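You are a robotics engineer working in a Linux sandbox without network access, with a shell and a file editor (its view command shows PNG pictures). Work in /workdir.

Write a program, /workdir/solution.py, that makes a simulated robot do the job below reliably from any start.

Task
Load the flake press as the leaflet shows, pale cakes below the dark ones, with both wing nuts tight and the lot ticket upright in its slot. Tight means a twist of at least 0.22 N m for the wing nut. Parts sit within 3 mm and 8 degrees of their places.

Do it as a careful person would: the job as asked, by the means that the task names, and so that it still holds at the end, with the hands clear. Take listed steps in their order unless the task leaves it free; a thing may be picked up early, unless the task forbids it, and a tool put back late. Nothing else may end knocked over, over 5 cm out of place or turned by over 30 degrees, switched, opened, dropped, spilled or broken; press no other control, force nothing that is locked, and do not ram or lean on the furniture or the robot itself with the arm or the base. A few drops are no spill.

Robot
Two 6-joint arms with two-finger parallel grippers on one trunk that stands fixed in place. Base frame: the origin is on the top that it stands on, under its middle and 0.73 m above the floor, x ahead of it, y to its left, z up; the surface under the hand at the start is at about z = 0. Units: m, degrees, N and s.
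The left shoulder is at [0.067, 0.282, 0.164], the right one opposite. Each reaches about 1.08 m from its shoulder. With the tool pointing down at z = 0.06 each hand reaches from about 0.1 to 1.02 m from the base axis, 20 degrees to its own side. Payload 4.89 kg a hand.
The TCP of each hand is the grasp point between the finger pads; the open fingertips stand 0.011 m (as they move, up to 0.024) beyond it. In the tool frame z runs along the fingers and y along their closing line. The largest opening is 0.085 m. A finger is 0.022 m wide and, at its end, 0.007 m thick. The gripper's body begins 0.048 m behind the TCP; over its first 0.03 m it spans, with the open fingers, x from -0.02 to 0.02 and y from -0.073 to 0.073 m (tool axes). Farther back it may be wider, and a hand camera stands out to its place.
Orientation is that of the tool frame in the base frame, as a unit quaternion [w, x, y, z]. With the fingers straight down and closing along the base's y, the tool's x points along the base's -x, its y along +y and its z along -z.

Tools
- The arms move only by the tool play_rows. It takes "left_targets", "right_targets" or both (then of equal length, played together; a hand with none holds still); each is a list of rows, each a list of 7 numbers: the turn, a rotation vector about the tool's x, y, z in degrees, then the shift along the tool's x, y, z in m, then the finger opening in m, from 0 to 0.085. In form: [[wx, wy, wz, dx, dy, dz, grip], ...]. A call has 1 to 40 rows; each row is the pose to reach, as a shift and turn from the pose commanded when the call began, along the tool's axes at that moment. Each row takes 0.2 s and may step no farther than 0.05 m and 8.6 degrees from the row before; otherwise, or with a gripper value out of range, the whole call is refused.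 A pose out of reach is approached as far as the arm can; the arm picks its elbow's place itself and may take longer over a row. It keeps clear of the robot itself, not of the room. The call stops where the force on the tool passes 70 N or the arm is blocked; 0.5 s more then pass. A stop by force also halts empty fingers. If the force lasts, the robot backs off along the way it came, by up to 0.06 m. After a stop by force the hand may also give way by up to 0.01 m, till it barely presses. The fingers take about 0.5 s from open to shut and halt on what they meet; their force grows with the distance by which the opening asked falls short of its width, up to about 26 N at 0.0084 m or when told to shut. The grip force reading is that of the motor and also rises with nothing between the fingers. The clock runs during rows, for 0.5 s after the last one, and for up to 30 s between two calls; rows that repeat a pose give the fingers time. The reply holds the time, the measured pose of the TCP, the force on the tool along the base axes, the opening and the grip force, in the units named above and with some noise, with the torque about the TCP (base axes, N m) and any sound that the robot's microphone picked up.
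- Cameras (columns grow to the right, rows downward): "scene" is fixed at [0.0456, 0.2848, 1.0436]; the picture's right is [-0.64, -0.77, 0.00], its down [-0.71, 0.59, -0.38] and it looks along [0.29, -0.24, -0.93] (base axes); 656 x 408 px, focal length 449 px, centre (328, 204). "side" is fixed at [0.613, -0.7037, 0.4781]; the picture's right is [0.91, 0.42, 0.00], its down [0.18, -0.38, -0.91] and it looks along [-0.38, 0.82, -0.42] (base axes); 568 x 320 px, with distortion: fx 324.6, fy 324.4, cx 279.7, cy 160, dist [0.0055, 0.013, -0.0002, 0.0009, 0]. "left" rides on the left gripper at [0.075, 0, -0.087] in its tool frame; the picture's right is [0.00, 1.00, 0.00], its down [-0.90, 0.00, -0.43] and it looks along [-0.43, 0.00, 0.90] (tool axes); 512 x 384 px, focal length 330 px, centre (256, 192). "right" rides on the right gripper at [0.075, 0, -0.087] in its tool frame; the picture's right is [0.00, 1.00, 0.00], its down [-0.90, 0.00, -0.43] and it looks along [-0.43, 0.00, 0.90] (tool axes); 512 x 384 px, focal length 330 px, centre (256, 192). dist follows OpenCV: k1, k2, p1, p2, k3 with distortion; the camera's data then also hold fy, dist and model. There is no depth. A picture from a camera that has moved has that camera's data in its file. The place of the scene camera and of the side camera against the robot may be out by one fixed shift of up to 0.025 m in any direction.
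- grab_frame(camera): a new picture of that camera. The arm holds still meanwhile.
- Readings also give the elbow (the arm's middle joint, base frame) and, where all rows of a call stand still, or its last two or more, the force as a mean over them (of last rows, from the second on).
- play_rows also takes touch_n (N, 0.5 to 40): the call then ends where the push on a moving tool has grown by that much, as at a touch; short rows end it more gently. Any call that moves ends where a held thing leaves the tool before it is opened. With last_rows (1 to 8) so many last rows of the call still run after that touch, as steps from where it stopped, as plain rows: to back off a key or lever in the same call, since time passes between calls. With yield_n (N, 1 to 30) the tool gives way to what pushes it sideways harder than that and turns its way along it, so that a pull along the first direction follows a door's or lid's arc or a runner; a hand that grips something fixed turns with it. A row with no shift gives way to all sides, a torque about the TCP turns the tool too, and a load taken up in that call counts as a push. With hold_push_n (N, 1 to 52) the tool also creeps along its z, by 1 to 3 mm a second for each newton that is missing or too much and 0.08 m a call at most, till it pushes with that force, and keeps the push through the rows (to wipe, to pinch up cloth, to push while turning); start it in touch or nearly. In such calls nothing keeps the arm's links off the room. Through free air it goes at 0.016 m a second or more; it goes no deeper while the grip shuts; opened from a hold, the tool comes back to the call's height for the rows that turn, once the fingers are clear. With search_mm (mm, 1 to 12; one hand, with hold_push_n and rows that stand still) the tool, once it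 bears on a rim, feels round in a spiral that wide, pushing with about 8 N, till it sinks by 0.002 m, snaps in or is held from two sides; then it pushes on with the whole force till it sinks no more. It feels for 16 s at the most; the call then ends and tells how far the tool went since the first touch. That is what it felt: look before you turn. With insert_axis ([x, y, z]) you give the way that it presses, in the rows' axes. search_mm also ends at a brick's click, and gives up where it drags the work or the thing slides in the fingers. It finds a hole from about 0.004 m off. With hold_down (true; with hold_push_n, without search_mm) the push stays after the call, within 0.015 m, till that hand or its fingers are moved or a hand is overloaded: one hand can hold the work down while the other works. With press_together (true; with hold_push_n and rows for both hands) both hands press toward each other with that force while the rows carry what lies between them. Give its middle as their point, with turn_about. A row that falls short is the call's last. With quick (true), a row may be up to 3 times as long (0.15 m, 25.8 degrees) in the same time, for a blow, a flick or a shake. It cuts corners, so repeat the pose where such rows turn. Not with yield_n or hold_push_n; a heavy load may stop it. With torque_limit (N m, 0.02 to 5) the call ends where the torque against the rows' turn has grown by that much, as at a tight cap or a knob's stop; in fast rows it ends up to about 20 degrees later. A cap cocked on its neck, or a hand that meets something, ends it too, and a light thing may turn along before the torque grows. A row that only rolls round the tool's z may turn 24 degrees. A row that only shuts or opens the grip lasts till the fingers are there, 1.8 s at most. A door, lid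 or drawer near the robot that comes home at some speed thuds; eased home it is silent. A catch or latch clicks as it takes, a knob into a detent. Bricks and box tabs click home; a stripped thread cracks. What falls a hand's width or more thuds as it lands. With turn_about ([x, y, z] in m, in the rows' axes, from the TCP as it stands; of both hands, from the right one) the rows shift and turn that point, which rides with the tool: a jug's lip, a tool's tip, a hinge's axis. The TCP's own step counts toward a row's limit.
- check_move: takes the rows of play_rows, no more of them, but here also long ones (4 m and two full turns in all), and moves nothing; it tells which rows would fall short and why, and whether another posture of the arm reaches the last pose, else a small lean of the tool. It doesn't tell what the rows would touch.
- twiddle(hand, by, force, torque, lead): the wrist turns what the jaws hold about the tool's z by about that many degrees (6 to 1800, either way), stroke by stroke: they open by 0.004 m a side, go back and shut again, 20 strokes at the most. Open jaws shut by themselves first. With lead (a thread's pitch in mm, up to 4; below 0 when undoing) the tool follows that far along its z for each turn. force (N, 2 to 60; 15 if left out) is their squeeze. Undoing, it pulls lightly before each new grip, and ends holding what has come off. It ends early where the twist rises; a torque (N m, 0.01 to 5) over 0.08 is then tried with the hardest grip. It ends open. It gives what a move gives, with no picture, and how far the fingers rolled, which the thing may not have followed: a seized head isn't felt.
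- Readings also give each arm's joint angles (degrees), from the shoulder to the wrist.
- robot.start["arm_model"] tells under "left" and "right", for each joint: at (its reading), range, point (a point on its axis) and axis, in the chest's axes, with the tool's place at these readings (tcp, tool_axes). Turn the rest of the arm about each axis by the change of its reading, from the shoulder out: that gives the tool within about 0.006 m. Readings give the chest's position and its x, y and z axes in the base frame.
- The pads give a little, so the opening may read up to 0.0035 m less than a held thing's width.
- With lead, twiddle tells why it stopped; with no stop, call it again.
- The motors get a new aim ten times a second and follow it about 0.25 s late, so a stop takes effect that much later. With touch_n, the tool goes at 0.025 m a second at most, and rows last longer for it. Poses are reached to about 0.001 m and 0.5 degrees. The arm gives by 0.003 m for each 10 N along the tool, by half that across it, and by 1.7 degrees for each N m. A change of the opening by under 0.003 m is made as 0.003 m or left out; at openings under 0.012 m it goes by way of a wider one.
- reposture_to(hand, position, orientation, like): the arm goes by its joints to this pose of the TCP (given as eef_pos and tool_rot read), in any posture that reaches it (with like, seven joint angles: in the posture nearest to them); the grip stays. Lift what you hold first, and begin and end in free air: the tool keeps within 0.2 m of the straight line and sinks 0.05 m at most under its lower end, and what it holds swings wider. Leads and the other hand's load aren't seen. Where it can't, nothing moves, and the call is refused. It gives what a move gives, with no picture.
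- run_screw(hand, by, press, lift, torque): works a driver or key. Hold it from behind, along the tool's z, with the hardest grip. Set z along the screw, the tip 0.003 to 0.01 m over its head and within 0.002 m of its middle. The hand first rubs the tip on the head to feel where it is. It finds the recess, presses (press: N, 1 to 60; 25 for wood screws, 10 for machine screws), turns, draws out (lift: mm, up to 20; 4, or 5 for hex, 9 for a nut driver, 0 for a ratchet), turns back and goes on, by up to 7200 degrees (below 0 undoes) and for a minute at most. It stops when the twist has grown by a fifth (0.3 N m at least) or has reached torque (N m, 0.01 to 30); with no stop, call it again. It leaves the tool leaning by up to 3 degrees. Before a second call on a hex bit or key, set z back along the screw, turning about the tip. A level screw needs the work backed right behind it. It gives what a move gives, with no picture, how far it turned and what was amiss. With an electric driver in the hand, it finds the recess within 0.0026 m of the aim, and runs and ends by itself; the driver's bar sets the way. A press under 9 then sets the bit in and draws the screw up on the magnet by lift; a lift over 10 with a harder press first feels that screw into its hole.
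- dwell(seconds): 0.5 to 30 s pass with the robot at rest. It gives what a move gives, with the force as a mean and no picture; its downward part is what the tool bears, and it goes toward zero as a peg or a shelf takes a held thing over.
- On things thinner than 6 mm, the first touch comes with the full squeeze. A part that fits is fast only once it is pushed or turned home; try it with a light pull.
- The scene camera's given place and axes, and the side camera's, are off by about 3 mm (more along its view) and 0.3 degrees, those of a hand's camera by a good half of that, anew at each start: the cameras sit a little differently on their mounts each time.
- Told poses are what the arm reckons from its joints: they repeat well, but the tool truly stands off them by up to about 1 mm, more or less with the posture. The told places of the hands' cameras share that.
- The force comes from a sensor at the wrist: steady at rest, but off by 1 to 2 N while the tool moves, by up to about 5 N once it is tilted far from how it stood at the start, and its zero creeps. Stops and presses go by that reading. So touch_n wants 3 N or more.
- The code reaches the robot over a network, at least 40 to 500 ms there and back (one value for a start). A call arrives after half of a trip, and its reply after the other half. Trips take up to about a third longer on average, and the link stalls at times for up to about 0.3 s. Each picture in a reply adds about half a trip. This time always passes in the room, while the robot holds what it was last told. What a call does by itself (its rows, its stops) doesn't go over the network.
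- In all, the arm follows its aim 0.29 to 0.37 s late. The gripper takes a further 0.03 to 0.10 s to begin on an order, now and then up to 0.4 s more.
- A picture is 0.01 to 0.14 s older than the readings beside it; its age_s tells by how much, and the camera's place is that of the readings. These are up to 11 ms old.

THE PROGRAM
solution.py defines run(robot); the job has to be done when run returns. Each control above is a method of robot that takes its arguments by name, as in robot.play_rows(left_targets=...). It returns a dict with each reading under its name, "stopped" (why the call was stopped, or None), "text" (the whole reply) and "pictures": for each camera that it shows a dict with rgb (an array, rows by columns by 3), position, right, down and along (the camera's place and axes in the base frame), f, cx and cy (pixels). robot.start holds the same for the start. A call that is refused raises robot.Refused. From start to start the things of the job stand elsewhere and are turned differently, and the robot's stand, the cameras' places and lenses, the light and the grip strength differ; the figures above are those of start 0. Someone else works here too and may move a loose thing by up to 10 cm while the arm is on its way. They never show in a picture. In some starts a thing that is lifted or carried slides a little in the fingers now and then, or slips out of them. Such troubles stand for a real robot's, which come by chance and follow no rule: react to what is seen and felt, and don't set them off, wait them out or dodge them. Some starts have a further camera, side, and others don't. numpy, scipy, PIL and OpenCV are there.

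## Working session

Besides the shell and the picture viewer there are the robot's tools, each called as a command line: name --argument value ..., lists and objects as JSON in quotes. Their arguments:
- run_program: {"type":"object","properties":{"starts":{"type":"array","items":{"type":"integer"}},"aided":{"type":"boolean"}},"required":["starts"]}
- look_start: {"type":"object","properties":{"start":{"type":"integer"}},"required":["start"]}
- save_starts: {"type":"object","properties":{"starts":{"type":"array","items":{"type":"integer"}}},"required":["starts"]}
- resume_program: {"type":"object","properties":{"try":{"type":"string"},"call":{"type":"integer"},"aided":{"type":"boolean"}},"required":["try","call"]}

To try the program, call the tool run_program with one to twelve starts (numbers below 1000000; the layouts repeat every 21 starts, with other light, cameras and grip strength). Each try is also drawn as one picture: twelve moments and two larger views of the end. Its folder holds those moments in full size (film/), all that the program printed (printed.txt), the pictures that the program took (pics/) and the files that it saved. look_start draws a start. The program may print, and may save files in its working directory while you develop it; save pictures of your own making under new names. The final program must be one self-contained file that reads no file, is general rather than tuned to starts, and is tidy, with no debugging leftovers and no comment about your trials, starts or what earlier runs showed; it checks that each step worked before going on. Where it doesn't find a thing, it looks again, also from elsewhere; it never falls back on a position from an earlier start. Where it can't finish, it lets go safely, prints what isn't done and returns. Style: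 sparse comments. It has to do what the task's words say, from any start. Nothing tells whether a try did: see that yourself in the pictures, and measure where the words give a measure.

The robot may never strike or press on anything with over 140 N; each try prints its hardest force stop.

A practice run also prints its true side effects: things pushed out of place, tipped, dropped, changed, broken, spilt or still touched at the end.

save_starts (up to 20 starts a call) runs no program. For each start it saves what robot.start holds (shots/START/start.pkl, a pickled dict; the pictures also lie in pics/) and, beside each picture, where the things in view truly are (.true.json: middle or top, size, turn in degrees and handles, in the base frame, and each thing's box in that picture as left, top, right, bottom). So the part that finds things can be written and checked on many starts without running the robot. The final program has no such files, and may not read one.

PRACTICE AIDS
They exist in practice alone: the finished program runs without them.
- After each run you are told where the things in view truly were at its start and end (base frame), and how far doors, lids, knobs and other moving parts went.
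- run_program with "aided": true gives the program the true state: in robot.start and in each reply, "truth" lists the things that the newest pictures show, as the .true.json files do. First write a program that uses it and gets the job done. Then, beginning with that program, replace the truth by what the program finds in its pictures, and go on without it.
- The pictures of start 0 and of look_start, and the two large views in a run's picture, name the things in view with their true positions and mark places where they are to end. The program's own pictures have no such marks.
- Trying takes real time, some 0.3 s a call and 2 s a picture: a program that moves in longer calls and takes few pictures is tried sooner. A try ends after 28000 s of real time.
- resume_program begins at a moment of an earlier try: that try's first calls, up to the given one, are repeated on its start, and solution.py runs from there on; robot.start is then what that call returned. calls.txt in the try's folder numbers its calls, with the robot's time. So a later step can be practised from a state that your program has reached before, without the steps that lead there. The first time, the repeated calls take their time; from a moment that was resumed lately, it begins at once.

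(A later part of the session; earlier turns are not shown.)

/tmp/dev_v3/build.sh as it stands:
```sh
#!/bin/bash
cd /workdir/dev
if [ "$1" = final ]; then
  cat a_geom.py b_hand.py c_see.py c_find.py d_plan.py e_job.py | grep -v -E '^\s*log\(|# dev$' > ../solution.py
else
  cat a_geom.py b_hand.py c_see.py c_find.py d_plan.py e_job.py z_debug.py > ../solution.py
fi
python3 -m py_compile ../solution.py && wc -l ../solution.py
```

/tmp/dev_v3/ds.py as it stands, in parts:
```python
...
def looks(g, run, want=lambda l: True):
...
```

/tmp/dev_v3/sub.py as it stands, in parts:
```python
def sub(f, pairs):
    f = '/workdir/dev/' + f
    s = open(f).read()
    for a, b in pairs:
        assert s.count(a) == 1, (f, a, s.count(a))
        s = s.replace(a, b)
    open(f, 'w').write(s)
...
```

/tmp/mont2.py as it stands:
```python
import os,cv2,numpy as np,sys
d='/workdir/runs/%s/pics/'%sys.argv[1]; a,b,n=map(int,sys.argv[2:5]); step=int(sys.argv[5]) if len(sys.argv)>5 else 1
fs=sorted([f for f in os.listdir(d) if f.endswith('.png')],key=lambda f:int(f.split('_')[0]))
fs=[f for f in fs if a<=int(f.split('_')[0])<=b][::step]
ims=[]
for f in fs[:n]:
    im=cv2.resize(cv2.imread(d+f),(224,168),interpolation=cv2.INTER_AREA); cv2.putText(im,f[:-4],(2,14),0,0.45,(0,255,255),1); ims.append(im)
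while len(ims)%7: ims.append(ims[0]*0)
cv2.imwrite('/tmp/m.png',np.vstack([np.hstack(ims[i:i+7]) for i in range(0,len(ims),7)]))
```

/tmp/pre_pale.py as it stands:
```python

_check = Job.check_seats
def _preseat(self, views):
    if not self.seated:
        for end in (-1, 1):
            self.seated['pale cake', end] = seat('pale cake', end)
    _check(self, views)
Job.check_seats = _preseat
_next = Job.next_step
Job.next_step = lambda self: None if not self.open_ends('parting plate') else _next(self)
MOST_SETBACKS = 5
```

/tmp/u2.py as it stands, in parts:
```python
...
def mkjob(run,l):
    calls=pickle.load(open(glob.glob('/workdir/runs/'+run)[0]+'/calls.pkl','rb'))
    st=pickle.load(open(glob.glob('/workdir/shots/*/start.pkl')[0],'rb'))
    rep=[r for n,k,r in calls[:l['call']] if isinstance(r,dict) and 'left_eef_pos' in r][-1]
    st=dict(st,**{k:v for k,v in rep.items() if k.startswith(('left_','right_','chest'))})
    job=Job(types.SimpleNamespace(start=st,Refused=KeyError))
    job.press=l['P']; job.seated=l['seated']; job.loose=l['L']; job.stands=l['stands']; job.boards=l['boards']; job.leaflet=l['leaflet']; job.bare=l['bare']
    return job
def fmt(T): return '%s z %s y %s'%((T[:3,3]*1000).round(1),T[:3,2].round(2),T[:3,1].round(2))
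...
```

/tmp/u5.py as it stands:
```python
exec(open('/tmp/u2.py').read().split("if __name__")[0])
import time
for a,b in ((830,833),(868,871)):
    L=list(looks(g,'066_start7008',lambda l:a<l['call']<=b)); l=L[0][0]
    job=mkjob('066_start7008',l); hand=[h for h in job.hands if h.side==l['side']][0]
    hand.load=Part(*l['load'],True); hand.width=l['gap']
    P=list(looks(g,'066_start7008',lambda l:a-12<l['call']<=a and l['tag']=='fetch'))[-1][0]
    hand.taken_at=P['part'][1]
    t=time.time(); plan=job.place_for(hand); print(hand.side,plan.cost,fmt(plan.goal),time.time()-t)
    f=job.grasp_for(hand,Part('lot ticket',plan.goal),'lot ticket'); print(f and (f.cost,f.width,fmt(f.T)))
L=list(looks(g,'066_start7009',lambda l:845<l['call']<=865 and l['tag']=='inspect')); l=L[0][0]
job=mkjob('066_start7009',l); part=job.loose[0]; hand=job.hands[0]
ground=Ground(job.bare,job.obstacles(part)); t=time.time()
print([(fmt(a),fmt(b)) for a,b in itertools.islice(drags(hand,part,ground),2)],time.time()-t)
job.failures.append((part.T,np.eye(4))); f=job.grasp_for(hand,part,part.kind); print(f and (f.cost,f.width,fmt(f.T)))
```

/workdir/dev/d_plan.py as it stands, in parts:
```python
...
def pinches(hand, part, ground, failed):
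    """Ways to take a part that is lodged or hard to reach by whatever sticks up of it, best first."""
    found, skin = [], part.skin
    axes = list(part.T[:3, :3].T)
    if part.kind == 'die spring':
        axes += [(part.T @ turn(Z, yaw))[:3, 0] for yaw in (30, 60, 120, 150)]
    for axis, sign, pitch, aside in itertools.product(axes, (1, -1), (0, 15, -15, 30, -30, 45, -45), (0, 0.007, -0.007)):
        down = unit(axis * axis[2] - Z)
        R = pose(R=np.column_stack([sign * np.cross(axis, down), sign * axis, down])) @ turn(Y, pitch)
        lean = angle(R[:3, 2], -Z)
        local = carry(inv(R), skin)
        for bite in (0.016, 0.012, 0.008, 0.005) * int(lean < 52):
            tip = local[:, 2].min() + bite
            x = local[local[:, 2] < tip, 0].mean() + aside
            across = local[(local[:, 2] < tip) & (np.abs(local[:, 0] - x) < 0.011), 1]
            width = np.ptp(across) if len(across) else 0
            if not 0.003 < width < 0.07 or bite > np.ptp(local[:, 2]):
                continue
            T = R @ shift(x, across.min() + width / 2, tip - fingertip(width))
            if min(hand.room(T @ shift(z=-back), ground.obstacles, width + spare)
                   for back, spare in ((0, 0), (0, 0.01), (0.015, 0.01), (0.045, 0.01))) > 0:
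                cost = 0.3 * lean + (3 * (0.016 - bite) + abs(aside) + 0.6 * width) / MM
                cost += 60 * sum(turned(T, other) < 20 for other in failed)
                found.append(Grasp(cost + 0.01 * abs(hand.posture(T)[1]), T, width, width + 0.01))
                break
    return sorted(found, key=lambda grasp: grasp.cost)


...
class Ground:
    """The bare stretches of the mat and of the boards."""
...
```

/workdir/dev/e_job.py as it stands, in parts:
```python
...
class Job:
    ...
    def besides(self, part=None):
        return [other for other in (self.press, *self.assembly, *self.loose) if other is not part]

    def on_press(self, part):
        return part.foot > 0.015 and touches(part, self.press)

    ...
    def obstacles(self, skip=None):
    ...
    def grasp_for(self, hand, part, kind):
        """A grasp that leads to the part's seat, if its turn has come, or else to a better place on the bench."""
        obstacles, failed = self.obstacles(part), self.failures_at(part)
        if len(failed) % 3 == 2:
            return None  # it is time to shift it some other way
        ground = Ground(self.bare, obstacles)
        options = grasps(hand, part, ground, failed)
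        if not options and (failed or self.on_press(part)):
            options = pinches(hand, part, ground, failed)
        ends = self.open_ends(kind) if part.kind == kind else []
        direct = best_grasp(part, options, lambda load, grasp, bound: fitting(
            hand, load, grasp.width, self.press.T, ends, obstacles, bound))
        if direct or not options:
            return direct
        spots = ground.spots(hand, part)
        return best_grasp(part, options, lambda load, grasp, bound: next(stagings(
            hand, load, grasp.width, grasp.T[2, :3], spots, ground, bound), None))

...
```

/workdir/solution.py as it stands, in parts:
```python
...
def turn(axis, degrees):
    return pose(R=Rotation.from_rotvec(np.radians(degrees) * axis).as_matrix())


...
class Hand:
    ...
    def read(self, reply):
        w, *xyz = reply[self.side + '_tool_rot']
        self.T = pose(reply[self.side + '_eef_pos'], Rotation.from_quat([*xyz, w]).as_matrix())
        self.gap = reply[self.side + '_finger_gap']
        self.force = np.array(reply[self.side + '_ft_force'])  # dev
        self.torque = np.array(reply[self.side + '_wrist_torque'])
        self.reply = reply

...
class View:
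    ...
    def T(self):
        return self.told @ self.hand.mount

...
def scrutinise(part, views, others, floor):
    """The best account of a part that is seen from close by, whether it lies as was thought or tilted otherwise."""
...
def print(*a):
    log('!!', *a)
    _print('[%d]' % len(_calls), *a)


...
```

View /tmp/m.png

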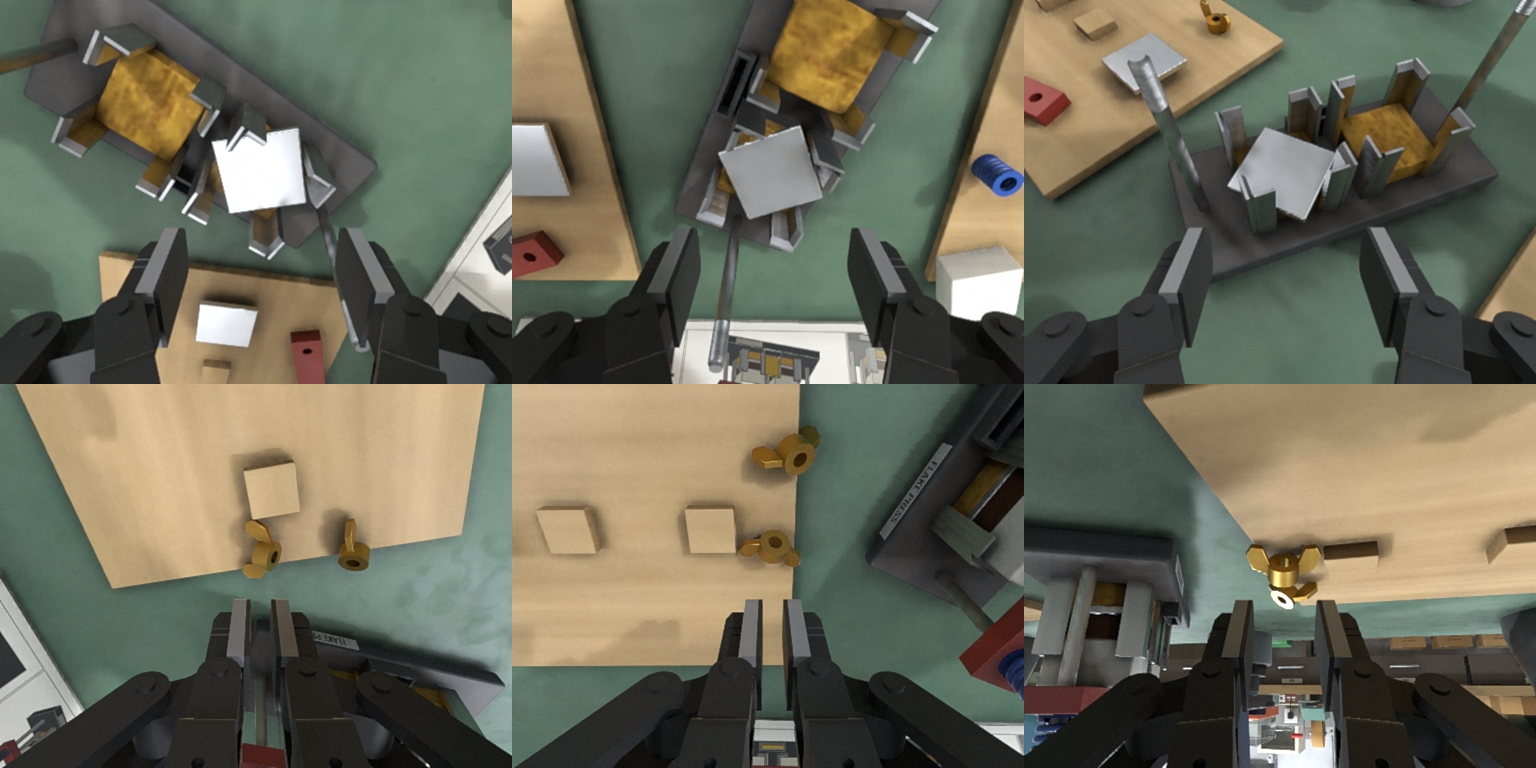

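```bash
cd /workdir/dev && grep "drag\|grasp" ../runs/067_start7009/log.txt | cut -c1-150; python3 - <<'E'
from sub import sub
sub('e_job.py', [("(failed or self.on_press(part))", "(len(failed) > 2 or self.on_press(part))")])
sub('d_plan.py', [
("""    axes = list(part.T[:3, :3].T)
    if part.kind == 'die spring':
        axes += [(part.T @ turn(Z, yaw))[:3, 0] for yaw in (30, 60, 120, 150)]
""", """    step = {'die spring': 30, 'parting plate': 45, 'pale cake': 45, 'dark cake': 45}.get(part.kind, 90)
    axes = [part.T[:3, 2]] + [(part.T @ turn(Z, yaw))[:3, 0] for yaw in range(0, 180, step)]
    axes = [axis for axis in axes if abs(axis[2]) < 0.8]
"""),
("if not 0.003 < width < 0.07 or bite > np.ptp(local[:, 2]):", "if not 0.003 < width < 0.074 or bite > np.ptp(local[:, 2]) + 0.004:"),
])
E
cat > /tmp/u6.py <<'E'
exec(open('/tmp/u2.py').read().split("if __name__")[0])
import time
L=list(looks(g,'070_start7014',lambda l:188<l['call']<=221 and l['tag']=='inspect')); l=L[0][0]; views=[v for _,v in L]
job=mkjob('070_start7014',l); part=[p for p in job.loose if job.on_press(p)][0]
seen=scrutinise(part,views,job.besides(part),job.obstacles().floor); part.T=seen.T; print(fmt(part.T))
for hand in job.hands:
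    ground=Ground(job.bare,job.obstacles(part)); t=time.time()
    for p in pinches(hand,part,ground,[])[:5]: print('  ',round(p.cost,1),round(p.width,4),fmt(p.T))
    f=job.grasp_for(hand,part,part.kind); print(f and (f.cost,f.width,fmt(f.T)),time.time()-t)
E
python3 /tmp/u6.py; python3 /tmp/u2.py | grep float; ./build.sh && cat /tmp/pre_pale.py >> ../solution.py
```

```text
[55]   grasp 0.1364 <[316.0, 246.3, 41.4] yaw 178.1 tilt 180.0> 0.018
[59]   pre-grasp [0.3, 0.1, -0.0] 1.804 0.8147
[83]   drag left <[161.0, 341.7, 43.6] yaw -30.0 tilt 144.0> <[171.0, 359.0, 43.6] yaw -30.0 tilt 144.0>
[90]   dragged <[171.3, 358.6, 42.6] yaw -30.0 tilt 143.8> [0.6, -1.0, 4.9]
[101]   grasp 262.4 <[159.7, 333.0, 27.3] yaw 108.6 tilt 135.0> 0.026
[105]   pre-grasp [0.4, 0.5, 0.0] 0.09346 0.6977
[128]   grasp 44.9 <[272.3, 284.4, 38.0] yaw -90.7 tilt 168.0> 0.018
[132]   pre-grasp [0.1, 0.0, -0.0] 0.1967 0.7257
[158]   grasp 0.1383 <[268.9, 279.2, 41.4] yaw 175.1 tilt 180.0> 0.018
[162]   pre-grasp [0.1, -0.1, -0.0] 0.3297 0.8
[313.1  77.3  37. ] z [-0.  0.  1.] y [-0.33  0.94 -0.01]
   57.6 0.0059 [335.5 124.4  50.2] z [-0.3  -0.64 -0.71] y [-0.9   0.43 -0.  ]
   65.2 0.0684 [313.5  78.4  48.5] z [-0. -0. -1.] y [ 0.43  0.9  -0.  ]
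   66.8 0.0684 [313.5  78.4  48.5] z [-0. -0. -1.] y [-0.43 -0.9   0.  ]
(np.float64(65.26194814252409), np.float64(0.06844793641885777), '[313.5  78.4  48.5] z [-0. -0. -1.] y [ 0.43  0.9  -0.  ]') 31.24598717689514
   57.1 0.0059 [335.5 124.4  50.2] z [-0.3  -0.64 -0.71] y [-0.9   0.43 -0.  ]
   65.9 0.0684 [313.5  78.4  48.5] z [-0. -0. -1.] y [ 0.43  0.9  -0.  ]
   66.2 0.0684 [313.5  78.4  48.5] z [-0. -0. -1.] y [-0.43 -0.9   0.  ]
(np.float64(65.9151637952775), np.float64(0.06844793641885777), '[313.5  78.4  48.5] z [-0. -0. -1.] y [ 0.43  0.9  -0.  ]') 28.667232751846313
(np.float64(28.225461543679053), np.float64(0.005000000000000046), '[245.  138.6  85. ] z [-0.3  -0.57 -0.76] y [ 0.06  0.79 -0.62]') 12.488569498062134
(np.float64(40.697187099756896), np.float64(0.005000000000000032), '[253.1 138.6  85.7] z [-0.54 -0.49 -0.68] y [ 0.06  0.79 -0.62]') 11.040502786636353
1834 ../solution.py
```

```bash
cd /workdir/dev && python3 - <<'E'
from sub import sub
sub('d_plan.py', [
("    found, skin = [], part.skin\n", "    found, skin = [], np.vstack([part.skin, *part.solids])\n"),
("""            across = local[(local[:, 2] < tip) & (np.abs(local[:, 0] - x) < 0.011), 1]
            width = np.ptp(across) if len(across) else 0
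            if not 0.003 < width < 0.074 or bite > np.ptp(local[:, 2]) + 0.004:
                continue
""", """            across, higher = (local[(local[:, 2] < z) & (np.abs(local[:, 0] - x) < 0.011), 1] for z in (tip, tip - 0.003))
            width = np.ptp(across) if len(higher) else 0
            if not 0.003 < width < 0.074 or np.ptp(higher) < width - 0.0015 or bite > np.ptp(local[:, 2]) + 0.004:
                continue  # the pads need two sides that don't taper
"""),
])
E
python3 /tmp/u6.py; python3 /tmp/u2.py | grep float; sed -i 's/job.failures.append((part.T,np.eye(4)));/job.failures+=[(part.T,np.eye(4))]*3;/' /tmp/u5.py; python3 /tmp/u5.py | tail -1; ./build.sh && cat /tmp/pre_pale.py >> ../solution.py
```

```text
[313.1  77.3  37. ] z [-0.  0.  1.] y [-0.33  0.94 -0.01]
   47.0 0.0707 [318.4  74.8  47.7] z [-0.23  0.11 -0.97] y [ 0.43  0.9  -0.  ]
   48.6 0.0707 [307.9  79.8  47.5] z [ 0.23 -0.11 -0.97] y [-0.43 -0.9   0.  ]
   48.6 0.0707 [318.4  74.8  47.7] z [-0.23  0.11 -0.97] y [-0.43 -0.9   0.  ]
   55.6 0.0707 [314.   76.9  49.3] z [ 0.23 -0.11 -0.97] y [-0.43 -0.9   0.  ]
   55.6 0.0707 [312.3  77.7  49.5] z [-0.23  0.11 -0.97] y [-0.43 -0.9   0.  ]
(np.float64(58.56888654525095), np.float64(0.07071067811865475), '[314.   76.9  49.3] z [ 0.23 -0.11 -0.97] y [-0.43 -0.9   0.  ]') 20.639354467391968
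   47.6 0.0707 [318.4  74.8  47.7] z [-0.23  0.11 -0.97] y [ 0.43  0.9  -0.  ]
   47.9 0.0707 [307.9  79.8  47.5] z [ 0.23 -0.11 -0.97] y [-0.43 -0.9   0.  ]
   48.1 0.0707 [318.4  74.8  47.7] z [-0.23  0.11 -0.97] y [-0.43 -0.9   0.  ]
   54.9 0.0707 [314.   76.9  49.3] z [ 0.23 -0.11 -0.97] y [-0.43 -0.9   0.  ]
   55.0 0.0707 [312.3  77.7  49.5] z [-0.23  0.11 -0.97] y [-0.43 -0.9   0.  ]
(np.float64(57.87098625087622), np.float64(0.07071067811865475), '[314.   76.9  49.3] z [ 0.23 -0.11 -0.97] y [-0.43 -0.9   0.  ]') 18.858592748641968
(np.float64(28.22555269486083), np.float64(0.005000000000000046), '[244.9 138.7  85. ] z [-0.3  -0.57 -0.76] y [ 0.06  0.79 -0.62]') 8.08909797668457
(np.float64(40.69712535950217), np.float64(0.005000000000000032), '[253.2 138.5  85.7] z [-0.54 -0.49 -0.68] y [ 0.06  0.79 -0.62]') 7.58948278427124
(np.float64(256.5754904187258), np.float64(0.02600000000000008), '[159.2 333.4  30.7] z [-0.19  0.46 -0.87] y [-0.92 -0.39 -0.  ]')
1834 ../solution.py
```

resume_program --try "070_start7014" --call 188

```text
start 7014: the program ran to its end; ended at 863 s after 265 calls; force stops 0; side effects: none; picture: runs/071_start7014/film.png
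truly, at the start (base frame, m): press bed middle [0.279, 0.089, 0.065], turned -25.0 degrees; pale leaf cake middle [0.233, 0.4, 0.019], turned -95.0 degrees; dark leaf cake middle [0.315, 0.4, 0.019], turned -95.0 degrees; parting plate middle [0.312, -0.085, 0.023], turned -90.0 degrees; follower block middle [0.412, 0.4, 0.025], turned 1.0 degrees; die spring middle [0.236, 0.253, 0.024], turned 8.0 degrees; pale leaf cake middle [0.196, 0.327, 0.018], turned 27.0 degrees; dark leaf cake middle [0.315, 0.315, 0.019], turned -85.0 degrees; parting plate middle [0.312, -0.17, 0.023], turned -90.0 degrees; follower block middle [0.419, 0.24, 0.025], turned 105.0 degrees; die spring middle [0.32, 0.222, 0.024], turned -129.0 degrees; yoke bar middle [0.422, -0.193, 0.017], turned 109.0 degrees; lot ticket middle [0.315, -0.235, 0.036], turned -180.0 degrees; wing nut middle [0.233, -0.09, 0.022], turned 90.0 degrees; wing nut middle [0.177, -0.186, 0.007], turned 88.0 degrees; flake press leaflet middle [0.587, 0.046, 0.133], turned -91.0 degrees
truly, at the end (base frame, m): 
[57] Setback: no parting plate is in sight.
[90] Setback: the parting plate is not where it was seen.
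[148] Setback: the parting plate is not where it was seen.
[195] Setback: the parting plate is not where it was seen.
[254] Setback: the hand did not get to where it was going.
[265] Not done: 1 x parting plate not in place, 2 x dark cake not in place, 2 x follower block not in place, 1 x yoke bar not in place, 2 x die spring not in place, 2 x wing nut not in place, 1 x lot ticket not in place, wing nuts not tight
```

```bash
cd /workdir; grep -v "press left\|press right" runs/071_start7014/log.txt | cut -c1-250; python3 /tmp/mont2.py 071_start7014 0 1000 42; tail -2 runs/071_start7014/calls.txt
```

```text
[25]   seated? parting plate -1 [-0.2, 0.3, -4.7] 1.39 -0.007474
[25]   seated? parting plate 1 [-0.3, -0.2, -2.6] 2.458 0.191
[25] survey ((parting plate <[312.9, -84.9, 22.5] yaw -0.1 tilt 0.0> 0.8381) (dark cake <[314.5, 403.1, 19.0] yaw -4.6 tilt 0.0> 0.6445) (dark cake <[314.5, 318.4, 19.0] yaw 5.2 tilt 0.0> 0.6189) (follower block <[410.9, 403.6, 25.0] yaw 1.0 tilt 0.0
[25] == parting plate None
[34]   inspect 3 (<[311.9, -84.3, 22.5] yaw -0.2 tilt 0.0> 0.9593)
[34]   grasp 1.828 <[311.9, -84.3, 38.6] yaw 179.8 tilt 180.0> 0.05
[38]   pre-grasp [0.2, 0.1, -0.0] 0.2819 0.9007
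[44]   gripped 0.0502 42.5 [0.6, -0.2, 0.2]
[45] == parting plate parting plate
[48]   press check 0.4216
[48]   hold [-0.1, -0.7, 0.1] [-0.7, 0.0, 1.1] (1.418 1.435) 0.6879
[50]   lowered 7.302 29 [0.6, -1.2, 0.9] [-0.4, 0.2]
[52]   again 7.302 [0.3, -1.5, 1.1]
[54]   again 7.302 [-0.1, -0.9, 1.2]
[57]   seated? parting plate 1 [0.7, -0.2, 0.6] 2.091 0.3934
[57] == parting plate None
[57] !! Setback: no parting plate is in sight.
[81]   seated? parting plate -1 [-0.5, 0.8, -5.9] 2.543 -0.1331
[81] survey ((parting plate <[287.6, 85.2, 25.0] yaw 80.9 tilt 90.0> 0.4953) (dark cake <[314.6, 400.3, 19.0] yaw -4.4 tilt 0.0> 0.6537) (dark cake <[314.6, 315.6, 19.0] yaw 5.3 tilt 0.0> 0.6108) (follower block <[411.0, 401.0, 25.0] yaw 1.1 tilt 0.0
[81] == parting plate None
[90]   inspect 3 None
[90] !! Setback: the parting plate is not where it was seen.
[128]   seated? parting plate -1 [-0.1, 0.2, -4.5] 2.097 -0.01301
[128] survey ((parting plate <[384.1, 523.3, 29.0] yaw 59.6 tilt 82.5> 0.4106) (dark cake <[314.5, 315.8, 19.0] yaw 5.3 tilt 0.0> 0.651) (dark cake <[314.5, 400.5, 19.0] yaw -4.7 tilt 0.0> 0.6505) (follower block <[411.1, 401.0, 25.0] yaw 90.7 tilt 0
[128] == parting plate None
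[148]   inspect 3 None
[148] !! Setback: the parting plate is not where it was seen.
[186]   seated? parting plate -1 [-0.1, 0.3, -4.4] 2.05 -0.008187
[186] survey ((parting plate <[202.1, -526.1, 26.2] yaw 179.9 tilt 77.0> 0.3682) (dark cake <[314.4, 400.5, 19.0] yaw -4.8 tilt 0.0> 0.6645) (dark cake <[314.4, 315.7, 19.0] yaw 95.2 tilt 0.0> 0.6616) (follower block <[411.0, 400.8, 25.0] yaw 1.1 til
[186] == parting plate None
[195]   inspect 3 None
[195] !! Setback: the parting plate is not where it was seen.
[233]   seated? parting plate -1 [-0.5, 0.7, -5.3] 2.656 -0.1485
[233] survey ((parting plate <[290.6, 73.3, 50.6] yaw 45.5 tilt 88.3> 0.4487) (dark cake <[314.3, 315.8, 19.0] yaw 95.2 tilt 0.0> 0.6536) (dark cake <[314.4, 400.5, 19.0] yaw -4.7 tilt 0.0> 0.6529) (follower block <[411.0, 400.8, 25.0] yaw 0.6 tilt 0
[233] == parting plate None
[242]   inspect 3 (<[313.2, 77.6, 36.9] yaw 19.8 tilt 0.5> 0.4542)
[242]   grasp 58.54 <[314.3, 77.1, 49.2] yaw -25.1 tilt 165.0> 0.07071
[247]   pre-grasp [0.3, -0.2, 0.0] 0.05671 0.5062
[253]   gripped 0.0709 42.6 [-0.4, 0.4, -0.1]
[254] == parting plate parting plate
[254]   staging 2.925 <[407.0, 150.0, 7.3] yaw -135.0 tilt 0.0> <[406.2, 150.0, 19.5] yaw -180.0 tilt 165.4>
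[254] !! Setback: the hand did not get to where it was going.
[255]   staging 2.925 <[407.0, 150.0, 7.3] yaw -135.0 tilt 0.0> <[406.2, 150.0, 19.5] yaw -180.0 tilt 165.4>
[257]   SOUND heard: thud
[259]   hold [0.1, -0.1, 0.0] [1.2, 0.0, 0.5] (1.705 1.714) 3.627
[261]   down [0.5, -0.1, -0.7]
[265] !! Not done: 1 x parting plate not in place, 2 x dark cake not in place, 2 x follower block not in place, 1 x yoke bar not in place, 2 x die spring not in place, 2 x wing nut not in place, 1 x lot ticket not in place, wing nuts not tight
452 859.8 s check_move
453 863.2 s play_rows
```

View /tmp/m.png

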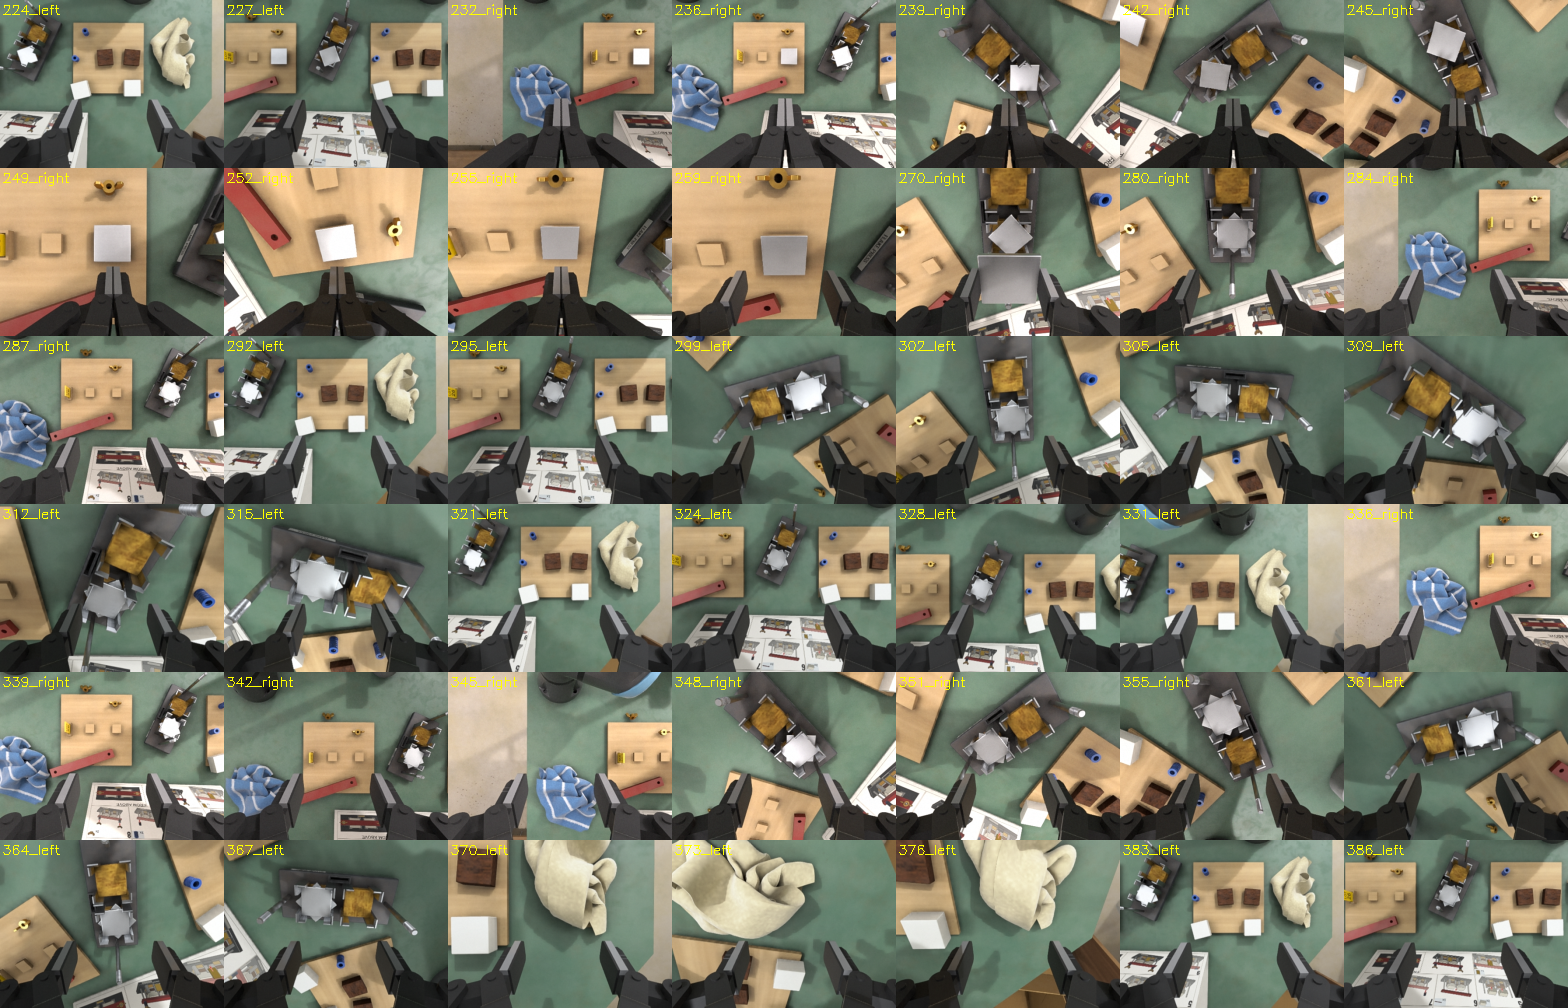

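```bash
cd /workdir/dev && cat build.sh && ./build.sh final && cd /workdir && wc solution.py && python3 -m py_compile solution.py && grep -nE "open\(|pickle|truth|log\(|imwrite|savez|DEBUG|TODO|start [0-9]|trial|earlier run" solution.py; awk 'length>120' solution.py | wc -l; cp solution.py /tmp/final_v4.py
```

```text
#!/bin/bash
cd /workdir/dev
if [ "$1" = final ]; then
  cat a_geom.py b_hand.py c_see.py c_find.py d_plan.py e_job.py | grep -v -E '^\s*log\(|# dev$' > ../solution.py
else
  cat a_geom.py b_hand.py c_see.py c_find.py d_plan.py e_job.py z_debug.py > ../solution.py
fi
python3 -m py_compile ../solution.py && wc -l ../solution.py
1711 ../solution.py
 1711 10667 83597 solution.py
497:        light = np.log(self.rgb + 4)
35
```

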